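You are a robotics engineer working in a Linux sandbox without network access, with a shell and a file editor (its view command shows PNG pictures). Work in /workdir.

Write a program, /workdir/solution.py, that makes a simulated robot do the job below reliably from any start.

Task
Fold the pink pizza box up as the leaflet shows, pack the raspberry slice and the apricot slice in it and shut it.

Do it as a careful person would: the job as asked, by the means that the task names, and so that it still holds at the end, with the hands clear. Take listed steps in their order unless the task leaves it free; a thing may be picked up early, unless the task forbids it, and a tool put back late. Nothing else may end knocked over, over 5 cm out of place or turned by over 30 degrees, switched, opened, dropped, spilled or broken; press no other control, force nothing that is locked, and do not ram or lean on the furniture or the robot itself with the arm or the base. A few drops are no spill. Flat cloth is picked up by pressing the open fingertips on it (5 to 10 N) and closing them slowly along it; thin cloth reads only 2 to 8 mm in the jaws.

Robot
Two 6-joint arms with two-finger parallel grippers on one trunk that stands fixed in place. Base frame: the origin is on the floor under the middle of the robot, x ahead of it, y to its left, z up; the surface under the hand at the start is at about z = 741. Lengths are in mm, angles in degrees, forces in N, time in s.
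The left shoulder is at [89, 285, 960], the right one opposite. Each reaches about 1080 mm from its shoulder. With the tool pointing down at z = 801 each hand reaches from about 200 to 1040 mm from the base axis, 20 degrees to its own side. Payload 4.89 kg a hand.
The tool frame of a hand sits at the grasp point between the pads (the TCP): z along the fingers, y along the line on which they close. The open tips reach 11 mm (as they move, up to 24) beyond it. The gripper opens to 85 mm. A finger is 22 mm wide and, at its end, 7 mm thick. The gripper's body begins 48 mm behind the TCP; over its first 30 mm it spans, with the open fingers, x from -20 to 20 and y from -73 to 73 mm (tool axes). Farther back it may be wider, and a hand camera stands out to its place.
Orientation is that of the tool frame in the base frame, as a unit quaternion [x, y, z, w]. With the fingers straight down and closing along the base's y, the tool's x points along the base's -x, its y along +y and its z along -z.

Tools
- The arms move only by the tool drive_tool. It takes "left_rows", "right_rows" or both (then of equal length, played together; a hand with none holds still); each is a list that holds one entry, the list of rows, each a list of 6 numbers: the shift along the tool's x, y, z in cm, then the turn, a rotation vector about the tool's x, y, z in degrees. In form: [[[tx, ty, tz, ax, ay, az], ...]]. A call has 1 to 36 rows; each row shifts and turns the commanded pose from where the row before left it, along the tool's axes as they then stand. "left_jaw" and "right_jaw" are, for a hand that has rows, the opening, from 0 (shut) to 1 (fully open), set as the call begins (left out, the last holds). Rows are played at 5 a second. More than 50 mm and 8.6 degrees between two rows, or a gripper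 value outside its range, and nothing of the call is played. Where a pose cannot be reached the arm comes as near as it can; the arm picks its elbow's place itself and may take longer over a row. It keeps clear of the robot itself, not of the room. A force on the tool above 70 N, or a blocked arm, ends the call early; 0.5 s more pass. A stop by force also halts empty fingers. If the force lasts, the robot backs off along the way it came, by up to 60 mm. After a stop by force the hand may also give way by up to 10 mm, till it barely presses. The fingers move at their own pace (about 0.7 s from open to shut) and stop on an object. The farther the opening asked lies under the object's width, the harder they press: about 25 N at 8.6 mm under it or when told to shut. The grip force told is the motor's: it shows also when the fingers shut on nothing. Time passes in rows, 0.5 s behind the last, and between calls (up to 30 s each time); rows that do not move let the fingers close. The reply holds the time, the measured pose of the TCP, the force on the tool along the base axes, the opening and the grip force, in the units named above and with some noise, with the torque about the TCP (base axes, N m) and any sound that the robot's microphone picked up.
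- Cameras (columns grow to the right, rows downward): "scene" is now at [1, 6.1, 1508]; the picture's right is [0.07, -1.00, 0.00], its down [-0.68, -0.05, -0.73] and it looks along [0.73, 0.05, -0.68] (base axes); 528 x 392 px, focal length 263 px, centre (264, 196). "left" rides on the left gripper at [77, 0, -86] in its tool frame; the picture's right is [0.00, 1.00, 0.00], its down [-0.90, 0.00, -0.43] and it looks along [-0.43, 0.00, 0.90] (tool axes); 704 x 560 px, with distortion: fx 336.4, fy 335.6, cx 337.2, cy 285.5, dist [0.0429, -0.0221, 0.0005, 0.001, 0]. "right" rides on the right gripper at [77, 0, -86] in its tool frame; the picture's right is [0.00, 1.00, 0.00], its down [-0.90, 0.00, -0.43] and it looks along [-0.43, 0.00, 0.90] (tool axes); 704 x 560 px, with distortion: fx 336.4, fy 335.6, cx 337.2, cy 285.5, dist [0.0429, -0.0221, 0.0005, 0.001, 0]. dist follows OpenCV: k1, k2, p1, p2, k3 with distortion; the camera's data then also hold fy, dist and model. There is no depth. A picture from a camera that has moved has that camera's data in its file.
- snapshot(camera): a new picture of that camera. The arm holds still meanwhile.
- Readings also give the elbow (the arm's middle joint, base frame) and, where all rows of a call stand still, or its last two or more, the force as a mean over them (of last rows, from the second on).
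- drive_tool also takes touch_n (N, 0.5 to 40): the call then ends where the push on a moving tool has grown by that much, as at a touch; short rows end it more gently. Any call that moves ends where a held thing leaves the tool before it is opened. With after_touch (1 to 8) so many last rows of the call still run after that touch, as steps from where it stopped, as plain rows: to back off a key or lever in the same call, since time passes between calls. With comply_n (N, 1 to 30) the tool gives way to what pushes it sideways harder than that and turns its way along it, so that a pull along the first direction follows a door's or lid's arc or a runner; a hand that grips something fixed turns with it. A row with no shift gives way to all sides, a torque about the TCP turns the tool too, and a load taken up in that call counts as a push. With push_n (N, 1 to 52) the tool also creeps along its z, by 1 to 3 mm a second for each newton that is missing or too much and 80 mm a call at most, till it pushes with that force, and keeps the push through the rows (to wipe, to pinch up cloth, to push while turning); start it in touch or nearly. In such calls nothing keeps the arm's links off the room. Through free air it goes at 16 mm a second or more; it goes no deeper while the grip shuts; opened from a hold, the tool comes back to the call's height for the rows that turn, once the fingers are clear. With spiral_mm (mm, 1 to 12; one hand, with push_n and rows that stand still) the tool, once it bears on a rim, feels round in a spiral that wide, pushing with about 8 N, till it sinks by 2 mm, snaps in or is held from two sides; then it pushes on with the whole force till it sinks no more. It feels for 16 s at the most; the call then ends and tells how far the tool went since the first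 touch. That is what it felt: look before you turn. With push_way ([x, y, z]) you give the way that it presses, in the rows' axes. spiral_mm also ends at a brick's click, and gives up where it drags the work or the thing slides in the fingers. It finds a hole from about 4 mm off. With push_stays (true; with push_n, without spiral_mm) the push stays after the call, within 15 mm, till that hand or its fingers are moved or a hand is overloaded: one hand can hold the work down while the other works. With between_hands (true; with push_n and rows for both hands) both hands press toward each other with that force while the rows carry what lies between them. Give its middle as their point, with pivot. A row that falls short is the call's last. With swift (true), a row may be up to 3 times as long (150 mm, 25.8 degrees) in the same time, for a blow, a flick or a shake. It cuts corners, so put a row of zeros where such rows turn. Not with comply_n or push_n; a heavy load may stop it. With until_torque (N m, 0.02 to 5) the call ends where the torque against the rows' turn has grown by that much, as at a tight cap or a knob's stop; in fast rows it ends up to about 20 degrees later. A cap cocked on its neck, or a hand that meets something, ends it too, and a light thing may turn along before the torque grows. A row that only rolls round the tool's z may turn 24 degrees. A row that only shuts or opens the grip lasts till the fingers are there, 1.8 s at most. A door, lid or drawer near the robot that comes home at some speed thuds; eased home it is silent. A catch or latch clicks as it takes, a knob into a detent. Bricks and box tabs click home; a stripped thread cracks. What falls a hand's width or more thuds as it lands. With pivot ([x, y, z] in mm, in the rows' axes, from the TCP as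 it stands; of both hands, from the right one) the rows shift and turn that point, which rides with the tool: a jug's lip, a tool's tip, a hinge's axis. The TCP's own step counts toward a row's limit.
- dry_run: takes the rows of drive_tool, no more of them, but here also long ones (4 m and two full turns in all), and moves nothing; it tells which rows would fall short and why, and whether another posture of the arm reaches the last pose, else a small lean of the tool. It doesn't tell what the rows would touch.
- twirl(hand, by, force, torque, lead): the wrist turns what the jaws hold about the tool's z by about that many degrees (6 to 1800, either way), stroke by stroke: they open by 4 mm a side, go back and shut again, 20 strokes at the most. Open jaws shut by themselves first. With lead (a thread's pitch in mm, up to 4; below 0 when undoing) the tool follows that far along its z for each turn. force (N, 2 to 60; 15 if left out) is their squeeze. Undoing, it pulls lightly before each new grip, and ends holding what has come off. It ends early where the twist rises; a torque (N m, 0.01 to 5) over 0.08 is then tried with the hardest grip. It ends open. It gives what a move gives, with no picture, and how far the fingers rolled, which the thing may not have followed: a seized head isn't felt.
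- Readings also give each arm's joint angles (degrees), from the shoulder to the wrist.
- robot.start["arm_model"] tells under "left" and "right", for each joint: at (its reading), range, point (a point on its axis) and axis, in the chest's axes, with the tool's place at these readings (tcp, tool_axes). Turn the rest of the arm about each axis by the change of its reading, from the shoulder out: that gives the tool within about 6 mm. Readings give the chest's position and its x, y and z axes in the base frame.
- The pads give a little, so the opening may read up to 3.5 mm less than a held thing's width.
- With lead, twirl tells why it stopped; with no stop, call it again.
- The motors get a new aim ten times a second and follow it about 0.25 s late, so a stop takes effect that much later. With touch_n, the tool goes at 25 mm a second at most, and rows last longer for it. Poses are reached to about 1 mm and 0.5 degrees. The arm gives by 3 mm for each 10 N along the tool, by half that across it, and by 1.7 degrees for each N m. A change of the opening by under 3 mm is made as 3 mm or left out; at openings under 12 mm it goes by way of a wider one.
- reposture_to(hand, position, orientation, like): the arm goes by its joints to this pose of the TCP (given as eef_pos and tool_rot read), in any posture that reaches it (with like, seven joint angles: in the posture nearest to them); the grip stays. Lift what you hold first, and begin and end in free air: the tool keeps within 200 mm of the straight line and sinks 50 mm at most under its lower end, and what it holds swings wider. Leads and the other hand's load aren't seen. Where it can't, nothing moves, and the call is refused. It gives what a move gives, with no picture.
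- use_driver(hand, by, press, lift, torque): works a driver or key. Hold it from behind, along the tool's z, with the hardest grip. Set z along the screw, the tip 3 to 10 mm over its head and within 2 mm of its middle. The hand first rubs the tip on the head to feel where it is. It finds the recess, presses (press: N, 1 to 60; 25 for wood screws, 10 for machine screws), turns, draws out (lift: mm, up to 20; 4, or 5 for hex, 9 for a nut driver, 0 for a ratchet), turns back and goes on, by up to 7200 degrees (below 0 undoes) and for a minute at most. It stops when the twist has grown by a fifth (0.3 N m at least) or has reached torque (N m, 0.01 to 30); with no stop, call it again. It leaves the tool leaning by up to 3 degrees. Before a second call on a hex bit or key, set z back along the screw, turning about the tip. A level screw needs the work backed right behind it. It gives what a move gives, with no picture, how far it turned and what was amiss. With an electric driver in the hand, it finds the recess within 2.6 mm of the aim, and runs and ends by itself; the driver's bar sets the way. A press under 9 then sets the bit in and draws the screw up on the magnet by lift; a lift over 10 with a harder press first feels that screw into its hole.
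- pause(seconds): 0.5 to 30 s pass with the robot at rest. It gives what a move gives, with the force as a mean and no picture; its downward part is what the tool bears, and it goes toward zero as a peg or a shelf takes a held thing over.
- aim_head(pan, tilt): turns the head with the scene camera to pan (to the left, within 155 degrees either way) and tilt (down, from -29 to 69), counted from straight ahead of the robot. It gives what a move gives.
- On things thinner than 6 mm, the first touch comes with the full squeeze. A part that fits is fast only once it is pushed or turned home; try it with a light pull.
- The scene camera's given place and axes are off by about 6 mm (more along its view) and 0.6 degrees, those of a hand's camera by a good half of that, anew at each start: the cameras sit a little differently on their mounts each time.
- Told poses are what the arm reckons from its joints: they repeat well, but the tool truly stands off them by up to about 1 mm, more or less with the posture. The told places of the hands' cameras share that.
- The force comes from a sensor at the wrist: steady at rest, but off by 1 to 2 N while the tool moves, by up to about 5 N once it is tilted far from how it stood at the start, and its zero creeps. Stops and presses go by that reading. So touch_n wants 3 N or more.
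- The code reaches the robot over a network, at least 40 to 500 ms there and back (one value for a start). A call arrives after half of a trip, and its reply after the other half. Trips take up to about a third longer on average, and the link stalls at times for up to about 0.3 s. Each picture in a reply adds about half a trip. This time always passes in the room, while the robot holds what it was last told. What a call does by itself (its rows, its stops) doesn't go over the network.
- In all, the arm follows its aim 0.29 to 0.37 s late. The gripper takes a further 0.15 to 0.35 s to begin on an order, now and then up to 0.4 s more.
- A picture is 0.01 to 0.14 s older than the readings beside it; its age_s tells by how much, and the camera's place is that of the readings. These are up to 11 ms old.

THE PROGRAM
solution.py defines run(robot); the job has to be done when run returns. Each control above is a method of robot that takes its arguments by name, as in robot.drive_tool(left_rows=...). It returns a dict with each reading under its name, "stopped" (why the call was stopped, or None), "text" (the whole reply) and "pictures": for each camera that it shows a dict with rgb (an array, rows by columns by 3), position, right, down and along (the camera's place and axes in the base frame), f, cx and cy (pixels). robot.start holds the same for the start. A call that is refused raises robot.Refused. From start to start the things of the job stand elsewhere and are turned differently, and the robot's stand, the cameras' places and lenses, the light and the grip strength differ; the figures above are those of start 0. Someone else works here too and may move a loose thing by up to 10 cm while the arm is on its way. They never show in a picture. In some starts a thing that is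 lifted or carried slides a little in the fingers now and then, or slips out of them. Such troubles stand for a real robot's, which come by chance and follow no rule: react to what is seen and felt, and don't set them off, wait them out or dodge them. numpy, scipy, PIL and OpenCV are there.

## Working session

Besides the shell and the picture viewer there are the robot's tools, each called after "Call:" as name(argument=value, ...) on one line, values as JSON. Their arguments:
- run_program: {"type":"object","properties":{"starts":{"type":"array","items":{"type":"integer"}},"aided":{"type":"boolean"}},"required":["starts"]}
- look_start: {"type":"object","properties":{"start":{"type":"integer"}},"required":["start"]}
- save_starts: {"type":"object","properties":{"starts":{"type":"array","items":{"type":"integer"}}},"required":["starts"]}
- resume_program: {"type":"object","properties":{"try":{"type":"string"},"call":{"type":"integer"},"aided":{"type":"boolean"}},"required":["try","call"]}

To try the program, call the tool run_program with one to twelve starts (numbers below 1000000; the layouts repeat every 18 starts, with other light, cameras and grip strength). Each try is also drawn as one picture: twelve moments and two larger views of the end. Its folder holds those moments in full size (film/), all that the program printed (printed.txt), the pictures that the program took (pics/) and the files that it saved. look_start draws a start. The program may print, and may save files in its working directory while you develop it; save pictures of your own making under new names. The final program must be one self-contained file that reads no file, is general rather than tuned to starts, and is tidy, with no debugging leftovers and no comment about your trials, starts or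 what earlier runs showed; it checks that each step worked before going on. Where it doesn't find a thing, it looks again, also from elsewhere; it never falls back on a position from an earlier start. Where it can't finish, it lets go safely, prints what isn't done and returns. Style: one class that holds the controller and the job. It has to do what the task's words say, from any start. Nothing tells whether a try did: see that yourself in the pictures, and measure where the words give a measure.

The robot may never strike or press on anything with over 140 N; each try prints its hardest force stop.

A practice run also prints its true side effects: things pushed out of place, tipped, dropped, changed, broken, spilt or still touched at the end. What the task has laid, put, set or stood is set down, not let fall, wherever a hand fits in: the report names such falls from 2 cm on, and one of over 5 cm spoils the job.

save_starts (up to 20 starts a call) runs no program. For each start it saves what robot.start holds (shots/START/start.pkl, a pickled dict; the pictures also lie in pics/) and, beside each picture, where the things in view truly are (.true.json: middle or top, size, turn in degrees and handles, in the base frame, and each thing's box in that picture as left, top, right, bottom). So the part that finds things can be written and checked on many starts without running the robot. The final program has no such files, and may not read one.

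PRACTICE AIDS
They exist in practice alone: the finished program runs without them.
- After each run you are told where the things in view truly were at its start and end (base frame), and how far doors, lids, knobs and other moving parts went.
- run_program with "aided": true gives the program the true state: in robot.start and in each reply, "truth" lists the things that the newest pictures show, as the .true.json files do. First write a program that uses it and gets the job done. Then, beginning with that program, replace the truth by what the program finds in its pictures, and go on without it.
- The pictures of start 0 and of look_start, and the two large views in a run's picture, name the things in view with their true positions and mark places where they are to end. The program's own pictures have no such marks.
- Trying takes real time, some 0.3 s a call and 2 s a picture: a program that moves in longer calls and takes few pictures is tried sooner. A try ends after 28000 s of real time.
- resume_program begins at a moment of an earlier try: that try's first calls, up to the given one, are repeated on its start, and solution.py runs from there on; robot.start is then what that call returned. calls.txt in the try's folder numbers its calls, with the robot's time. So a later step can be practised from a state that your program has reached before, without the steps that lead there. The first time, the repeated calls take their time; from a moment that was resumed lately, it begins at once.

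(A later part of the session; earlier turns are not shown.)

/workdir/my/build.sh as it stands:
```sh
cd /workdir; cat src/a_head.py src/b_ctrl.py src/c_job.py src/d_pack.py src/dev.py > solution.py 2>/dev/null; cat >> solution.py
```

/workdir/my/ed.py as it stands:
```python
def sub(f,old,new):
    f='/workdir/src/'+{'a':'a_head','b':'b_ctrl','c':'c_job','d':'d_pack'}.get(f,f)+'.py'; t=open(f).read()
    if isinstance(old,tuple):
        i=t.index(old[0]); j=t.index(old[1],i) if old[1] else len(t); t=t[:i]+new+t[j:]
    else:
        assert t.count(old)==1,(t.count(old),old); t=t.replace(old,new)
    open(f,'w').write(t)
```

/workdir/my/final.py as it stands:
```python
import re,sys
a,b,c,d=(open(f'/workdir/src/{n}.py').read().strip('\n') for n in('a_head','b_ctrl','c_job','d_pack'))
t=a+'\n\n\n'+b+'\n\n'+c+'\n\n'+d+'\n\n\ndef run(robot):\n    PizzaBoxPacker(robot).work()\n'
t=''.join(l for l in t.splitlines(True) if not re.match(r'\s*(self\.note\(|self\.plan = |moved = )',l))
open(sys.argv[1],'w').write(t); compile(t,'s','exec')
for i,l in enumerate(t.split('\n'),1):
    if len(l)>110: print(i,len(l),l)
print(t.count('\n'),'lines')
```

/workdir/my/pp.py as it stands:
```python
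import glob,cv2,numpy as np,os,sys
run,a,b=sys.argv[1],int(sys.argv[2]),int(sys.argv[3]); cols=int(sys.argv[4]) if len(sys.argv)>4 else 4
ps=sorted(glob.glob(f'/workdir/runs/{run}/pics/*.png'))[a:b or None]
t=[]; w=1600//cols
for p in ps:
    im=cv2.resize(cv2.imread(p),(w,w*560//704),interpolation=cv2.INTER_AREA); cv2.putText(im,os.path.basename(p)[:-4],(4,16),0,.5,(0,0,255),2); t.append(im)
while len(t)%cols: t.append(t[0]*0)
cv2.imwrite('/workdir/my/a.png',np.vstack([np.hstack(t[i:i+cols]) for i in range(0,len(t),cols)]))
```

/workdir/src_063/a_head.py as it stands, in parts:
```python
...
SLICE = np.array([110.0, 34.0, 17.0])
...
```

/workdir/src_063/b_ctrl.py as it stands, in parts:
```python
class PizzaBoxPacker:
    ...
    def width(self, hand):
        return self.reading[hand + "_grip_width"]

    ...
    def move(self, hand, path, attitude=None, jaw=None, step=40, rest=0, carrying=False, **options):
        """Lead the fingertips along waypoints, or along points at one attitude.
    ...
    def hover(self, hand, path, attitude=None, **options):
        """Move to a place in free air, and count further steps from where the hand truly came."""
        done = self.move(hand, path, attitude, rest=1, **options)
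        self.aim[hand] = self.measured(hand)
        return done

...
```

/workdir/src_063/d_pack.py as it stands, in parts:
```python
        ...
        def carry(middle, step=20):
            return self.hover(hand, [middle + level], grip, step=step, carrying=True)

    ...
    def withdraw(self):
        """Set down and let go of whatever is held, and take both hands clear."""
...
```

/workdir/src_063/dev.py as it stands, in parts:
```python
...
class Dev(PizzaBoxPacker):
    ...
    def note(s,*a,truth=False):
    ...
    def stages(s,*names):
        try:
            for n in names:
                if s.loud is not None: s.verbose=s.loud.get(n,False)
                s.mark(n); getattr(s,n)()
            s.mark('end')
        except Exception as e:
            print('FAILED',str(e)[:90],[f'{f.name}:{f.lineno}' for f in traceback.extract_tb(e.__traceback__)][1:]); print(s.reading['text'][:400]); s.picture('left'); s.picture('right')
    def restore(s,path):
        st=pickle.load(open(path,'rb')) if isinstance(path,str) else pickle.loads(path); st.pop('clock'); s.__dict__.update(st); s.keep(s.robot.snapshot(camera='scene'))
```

View /workdir/my/a.png

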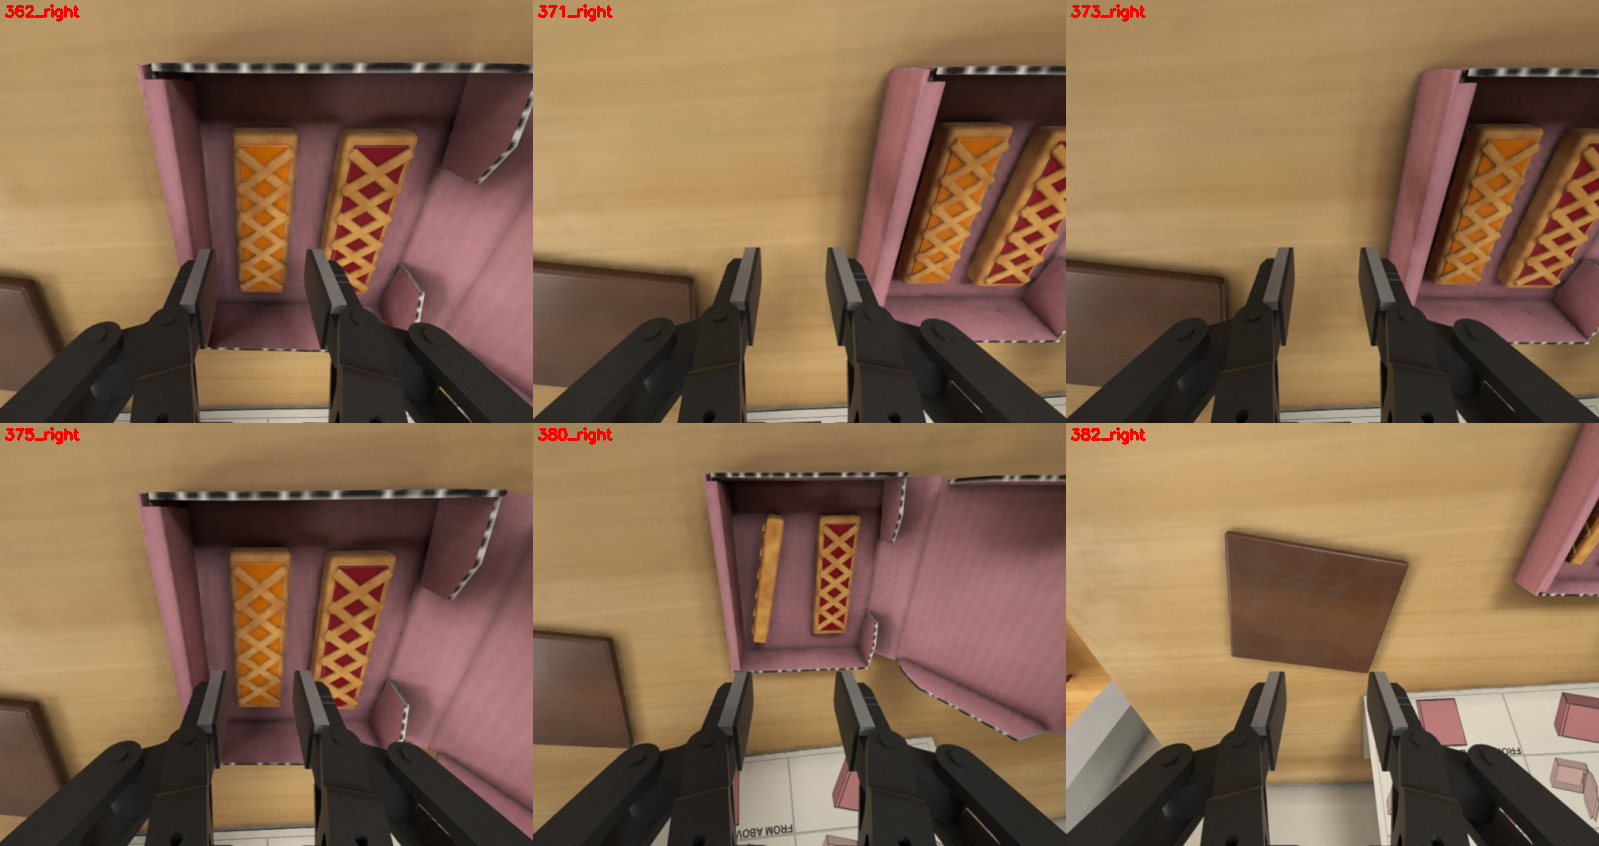

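```bash
cd /workdir; python3 my/pp.py 063_start1021 -20 -12 4; sed -n '338,380p' runs/063_start1021/calls.txt | sed 's/ s drive_tool/d/; s/ s snapshot/S/' | tr '\n' ';'; echo; cat runs/0{42,44,51,55,56,58,60}_*/log.txt | grep " held " | awk '{print $3, $NF}' | sort -n | head -14 | tr '\n' ';'; echo; cat runs/0{55,56,58,60}_*/log.txt | grep " put " | awk '{print $6"/"$5}' | sort -n | tr '\n' ' '; echo;  cat runs/0{55,56,58,60}_*/log.txt | grep -E " grip (3[0-9]|29)" | awk '{print $3"/"$4"/"$5}' | tr '\n' ' '
```

```text
338 710.7S;339 713.1d;340 713.3S;341 716.5d;342 716.6S;343 719.1d;344 719.2S;345 721.9d;346 722.0S;347 723.8d;348 725.1d;349 726.3d;350 729.6d;
left False;left False;left False;left False;left False;left False;left False;left False;left False;left False;left False;left False;left False;left False;
0.6/-0.5] 1.1/-0.5] 1.1/0.3] 1.2/1] 1.3/2.2] 1.5/0.1] 1.5/0.3] 1.5/1] 1.5/2.5] 1.5/2] 1.6/-0.2] 1.6/1.9] 1.6/2.6] 1.7/2.1] 1.8/0.2] 1.8/1] 1.9/-0.7] 1.9/2.3] 2.1/2.6] 2.1/2.8] 2.3/2.9] 2.4/0.7] 2.5/-0.2] 2.6/1.8] 2.6/2] 2.7/-0.4] 2.7/1.9] 2.7/3.1] 4.5/0.9] 
32/32.4/1.4 32/31.6/1.1 32/32.4/1.1 32/31.2/2.1 32/31.2/1.3 32/32/1.3 32/32.5/0.2 31.5/31.8/2.2 32/32.5/0.4 31.5/31.5/2 32/32.5/1.3 32/32.8/1.3 31.5/32.5/1.1 32/32.5/1.1 32/31.6/1.9 32/32.1/1.2 32/32.4/1 32/30.8/2.5 32/32/0.8 31.5/30.8/3 32/32.3/1.3 32/29.9/4.4 32/32.4/1.8 32/31.7/1.8 32/32.3/1.2 32/31.5/2.1 32/32.4/1.2 32/32.4/0.7 31.5/31.6/0.9 32/32.5/1.2 32/32.8/0.6 31.5/31.3/2.2 32/32.4/1.6 32/31.2/2.5 32/32.4/1.4 32/32.4/1.5 32/31.2/2.9 32/31.2/2.8 32/31.7/2.3 32/31.7/2.7 32/31.7/2 
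```

View /workdir/my/a.png

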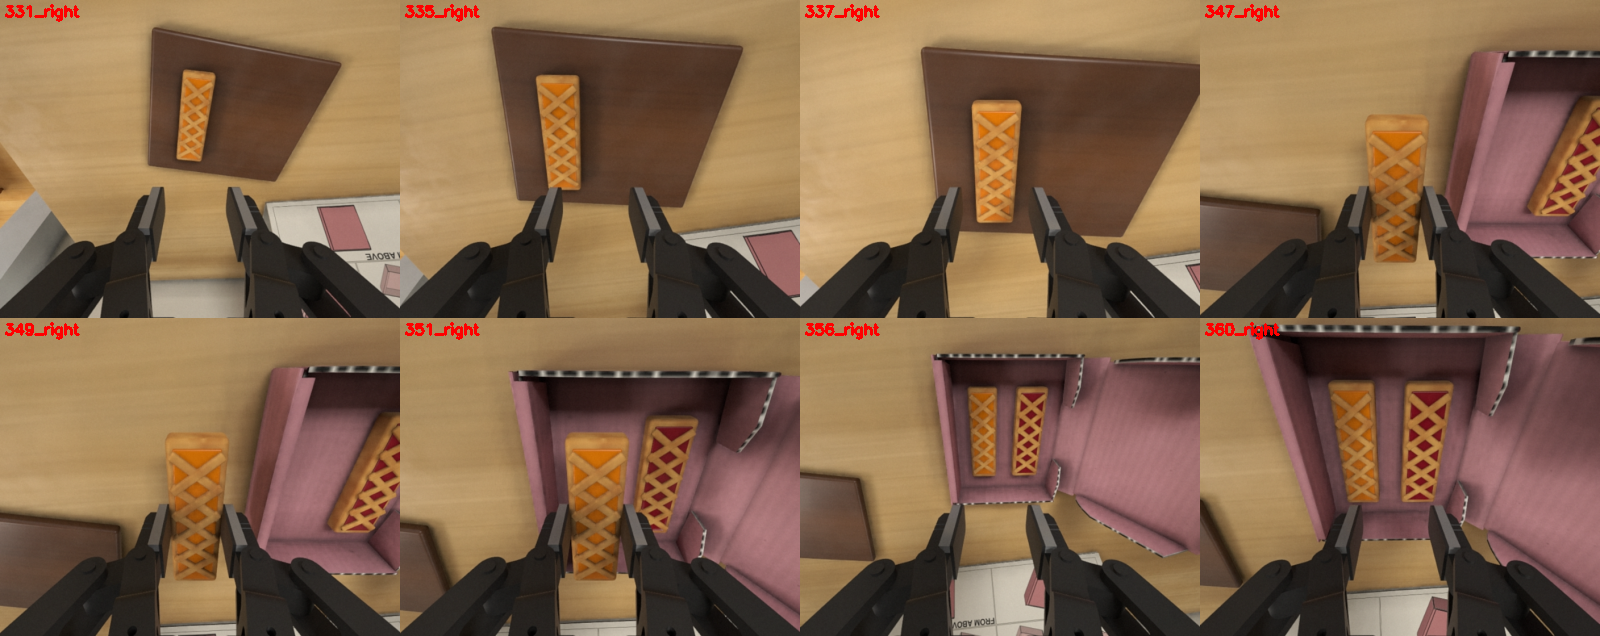

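```bash
cd /workdir; cat > my/dur.py <<'E'
import sys,re
run,n=sys.argv[1],int(sys.argv[2])
L=[l.split() for l in open(f'/workdir/runs/{run}/calls.txt') if re.match(r'\d+ [\d.]+ s',l)]
i=[k for k,l in enumerate(L) if l[3]=='snapshot'][-n]
print(run,' '.join(f'[S{b[0]}]' if b[3]=='snapshot' else f'{float(b[1])-float(a[1]):.1f}' for a,b in zip(L[i-1:],L[i:])))
E
python3 my/dur.py 063_start1021 30; python3 my/dur.py 062_start54001 31; cat runs/0{42,44,51,55,56,58,60}_*/log.txt | grep "  held " | awk '{print $3"/"$10}' | sort -n | head -14 | tr '\n' ' '; echo;  cat runs/0{55,56,58,60}_*/log.txt | grep "  held " | awk '{print $10}' | sort -n | tr '\n' ' '
```

```text
063_start1021 [S254] 2.8 [S256] 2.7 [S258] 1.7 1.5 1.4 [S262] 1.7 [S264] 1.8 2.0 2.1 2.0 2.1 1.6 2.3 [S272] 1.4 [S274] 2.9 [S276] 3.1 2.6 2.1 1.4 [S281] 3.0 [S283] 2.4 [S285] 1.6 1.3 1.5 [S289] 1.7 [S291] 1.8 2.0 2.3 2.0 2.0 1.0 1.7 3.8 [S300] 1.4 [S302] 2.2 [S304] 3.0 2.5 2.0 1.4 [S309] 2.2 2.0 1.7 [S313] 1.7 [S315] 1.8 2.1 2.0 2.0 2.1 1.8 2.1 [S323] 1.4 [S325] 2.2 [S327] 3.0 3.6 1.9 1.4 [S332] 3.0 [S334] 2.3 [S336] 3.1 [S338] 2.4 [S340] 3.2 [S342] 2.5 [S344] 2.7 [S346] 1.8 1.3 1.2 3.3
062_start54001 [S298] 2.6 [S300] 2.4 [S302] 1.9 1.3 1.3 [S306] 1.6 [S308] 1.7 1.9 1.9 1.9 1.9 1.5 2.9 [S316] 1.2 [S318] 2.7 [S320] 2.9 2.5 1.9 1.3 [S325] 2.8 [S327] 2.3 [S329] 1.7 1.3 1.4 [S333] 1.6 [S335] 2.7 1.5 2.7 [S339] 3.0 [S341] 2.0 [S343] 1.6 1.3 1.3 [S347] 1.6 [S349] 1.7 1.9 2.1 1.9 1.8 0.9 1.7 2.9 [S358] 1.2 [S360] 2.1 [S362] 2.9 2.3 1.9 1.3 [S367] 2.2 1.7 1.5 [S371] 1.6 [S373] 1.7 1.9 2.1 1.9 1.9 1.9 1.9 [S381] 1.2 [S383] 2.1 [S385] 2.9 2.5 1.9 1.5 [S390] 4.6 3.0 [S393] 1.7 1.5 1.1 [S397] 3.4 5.3 2.1 1.3 1.5 3.9 1.7 0.9 1.3 1.5 1.5 2.9 3.9 2.7 1.7 [S413] 2.4 4.1 1.1 2.9
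0.42/1.1 0.46/0.6 0.78/0.3 0.81/1.4 0.82/1.5 0.82/2.1 0.83/1.3 0.83/2.1 0.85/1.2 0.86/0.6 0.86/1.7 0.86/1.8 0.86/2.1 0.87/0.7 
0.4 0.6 0.7 0.8 0.8 0.8 1 1.1 1.1 1.2 1.2 1.2 1.2 1.3 1.3 1.5 1.7 2.1 2.2 2.2 2.2 2.2 2.2 2.3 2.4 2.5 2.5 3 4.4 
```

```bash
cd /workdir/my; python3 - <<'E'
from ed import sub
sub('b','''    def holds(self, hand):
        return self.width(hand) > 1.2 and self.reading[hand + "_gripper_force"] > 0.35
''','''    def squeeze(self, hand):
        """The grip force; a light one is read several times over, as it hardly stands out of the noise."""
        forces = [self.reading[hand + "_gripper_force"]]
        while len(forces) < 6 and forces[0] < 2:
            self.move(hand, [], rest=1)
            forces.append(self.reading[hand + "_gripper_force"])
        self.note("squeeze", self.width(hand), forces)
        return np.mean(forces)

    def holds(self, hand):
        return self.width(hand) > 1.2 and self.squeeze(hand) > 0.5
''')
sub('d','if self.reading[hand + "_gripper_force"] > 0.85 and self.width(hand) < SLICE[1] - 1.4:','if self.squeeze(hand) > 1.05 and self.width(hand) < SLICE[1] - 1.4:')
sub('d','return self.hover(hand, [middle + level], grip, step=step, carrying=True)','return self.hover(hand, [middle + level], grip, step=step, carrying=True) and self.holds(hand)')
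sub('d','return carry(place, step=6) and self.holds(hand)','return carry(place, step=6)')
E
cd ..
python3 - <<'E'
import subprocess
b=open('/workdir/runs/055_start2024/state_pack.pkl','rb').read()
subprocess.run(['sh','/workdir/my/build.sh'],input=f"""
class T(Dev):
    k=0
    def pick(s,hand,*a):
        s.k+=1
        if s.k==3:
            s.move(hand,[],jaw=32,rest=6); s.note('EMPTY'); s.squeeze(hand); s.squeeze(hand); return True
        return super().pick(hand,*a)
def run(robot):
    s=T(robot); s.verbose=False; s.restore({b!r})
    s.stages('pack','pack','pack','pack','shut'); s.withdraw()
""",text=True)
E
python3 -c "import solution"
```

```text
(no output)
```

Call:
resume_program(try="055_start2024", call=262, aided=true)

```text
start 2024: the program ran to its end; ended at 1119 s after 343 calls; force stops 0; side effects: none; picture: runs/064_start2024/film.png
truly, at the start (base frame, mm): pink pizza box middle [793.0, 204.0, 750.0], turned 16.0 degrees; raspberry slice middle [714.0, -50.0, 769.0], turned -134.0 degrees; pink pizza box inside top [792.0, 206.0, 752.0], turned 16.0 degrees; apricot slice middle [801.0, -128.0, 769.0], turned 6.0 degrees; pink pizza box left back ear middle [672.0, 262.0, 750.0], turned to 0.0 degrees (shut 90.0, open 0.0); pink pizza box left lid wing middle [658.0, 348.0, 750.0], turned to 0.0 degrees (shut 90.0, open 0.0); pink pizza box left side middle [695.0, 177.0, 750.0], turned to 0.0 degrees (shut 90.0, open 0.0); pink pizza box lid middle [747.0, 370.0, 750.0], turned to 0.0 degrees (shut 90.0, open 0.0); pink pizza box back wall middle [769.0, 290.0, 750.0], turned to -0.0 degrees (shut 90.0, open 0.0); pink pizza box lid flap middle [726.0, 446.0, 750.0], turned to 0.0 degrees (shut 90.0, open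 0.0); pink pizza box left front ear middle [720.0, 90.0, 750.0], turned to -0.0 degrees (shut 90.0, open 0.0); pink pizza box right lid wing middle [834.0, 397.0, 750.0], turned to 0.0 degrees (shut 90.0, open 0.0); pink pizza box right back ear middle [866.0, 316.0, 750.0], turned to 0.0 degrees (shut 90.0, open 0.0); pink pizza box front wall middle [817.0, 119.0, 750.0], turned to -0.0 degrees (shut 90.0, open 0.0); pink pizza box right side middle [890.0, 231.0, 750.0], turned to 0.0 degrees (shut 90.0, open 0.0); pink pizza box wall top middle [823.0, 97.0, 750.0], turned to 0.0 degrees (shut 90.0, open 0.0)
truly, at the end (base frame, mm): pink pizza box middle [723.0, 222.0, 750.0], turned 3.0 degrees; pink pizza box left back ear middle [660.0, 284.0, 770.0], turned to 89.2 degrees (shut 90.0, open 0.0)
truly, parts that move: pink pizza box left back ear turns from 90 (shut) to 0 (open) degrees: 0 at the start, 0 to 90.1 on the way, 89.2 at the end; pink pizza box left lid wing turns from 90 (shut) to 0 (open) degrees: 0 at the start, 0 to 89.6 on the way, 89.6 at the end; pink pizza box left side turns from 90 (shut) to 0 (open) degrees: 0 at the start, 0 to 88.9 on the way, 88.9 at the end; pink pizza box lid turns from 90 (shut) to 0 (open) degrees: 0 at the start, 0 to 93 on the way, 93 at the end; pink pizza box back wall turns from 90 (shut) to 0 (open) degrees: -0 at the start, -0 to 90.7 on the way, 86.7 at the end; pink pizza box lid flap turns from 90 (shut) to 0 (open) degrees: 0 at the start, 0 to 100.8 on the way, 86.1 at the end; pink pizza box left front ear turns from 90 (shut) to 0 (open) degrees: -0 at the start, -0 to 90.8 on the way, 89.5 at the end; pink pizza box right lid wing turns from 90 (shut) to 0 (open) degrees: 0 at the start, 0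 to 91 on the way, 90.1 at the end
```

```bash
cd /workdir; grep -E "squeeze|EMPTY|EVENT|LOST|FAIL|== | grip | put " runs/064_start2024/log.txt | sed -E 's/^[0-9.]+ +//; s/(grip [0-9.]+).*/\1/; s/put.*/put/; s/squeeze //' | tr -s ' ' | tr '\n' ';'
```

```text
== pack 604.7;grip 32;32.4 [1.8 1.6 1.4 1.1 2.1 1.7] ;32.4 [1.4 0.9 1.8 0.9 1.5 1.6] ;32.4 [1.2 1.2 1.1 1.8 1.8 1.6] ;32.4 [1.5 1.5 1.6 1.2 1.3 1.6] ;32.4 [1.7 1.3 1.5 1.4 1.2 1.3] ;put;grip 32;31.2 [2.6] ;31.2 [2.7] ;31.2 [2.5] ;31.2 [2.1] ;31.2 [2.7] ;put;== pack 726.3;EMPTY ;31.9 [0.1 0.1 0.1 0.1 0.1 0.1] ;31.9 [0.1 0 0 0.1 0.1 0] ;31.9 [0 0 0.1 0.1 0 0] ;grip 32;30.7 [3.4] ;30.7 [2.8] ;30.7 [2.8] ;30.7 [3.2] ;30.7 [3.5] ;put;grip 32;32.4 [1.2 1.6 1.2 1.3 2 2.1] ;32.4 [1.6 1.3 2 1.2 0.9 1.3] ;32.4 [0.7 1.7 1.3 1.6 1.2 1.3] ;32.4 [1.1 1.2 1 1.2 1.2 1.1] ;32.4 [1.8 1.8 1.4 1.2 1.6 1.2] ;EVENT right stopped in row 9 (right hand): the held thing left the tool; True True ;32.4 [1.2 1.3 1.3 1.5 2 1.7] ;32.4 [1.7 1.2 1.2 1.6 1.4 1.1] ;put;== pack 869.7;grip 32;31.7 [1.9 1.7 2.5 2.4 1.6 1.9] ;31.7 [2.5] ;31.7 [2.5] ;31.7 [1.7 2.2 2.2 2.1 2.9 2.1] ;31.7 [2.6] ;put;grip 32;31.2 [2.9] ;31.2 [3.2] ;31.2 [2.9] ;31.2 [2] ;31.2 [2.7] ;put;== pack 959.9;grip 32;31.2 [2.4] ;31.2 [2.5] ;31.2 [3] ;31.2 [1.6 2.6 2.8 2 2.6 2.5] ;31.7 [2.8] ;put;grip 32;31.7 [2.6] ;31.7 [2.4] ;31.7 [2.6] ;31.7 [2.5] ;31.7 [1.8 2.5 2.6 1.8 2 1.9] ;put;== shut 1048.8;== end 1101.8;85.2 [0 0.1 0.1 0.1 0.2 0.1] ;
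```

```bash
cd /workdir/my; python3 - <<'E'
from ed import sub
sub('b','self.squeeze(hand) > 0.5','self.squeeze(hand) > 0.3')
sub('d','self.squeeze(hand) > 1.05','self.squeeze(hand) > 1')
E
cd ..; python3 my/final.py solution.py; cp solution.py my/final_065.py; cp -r src src_065; grep -c "note\|truth" solution.py
```

```text
1232 lines
0
```

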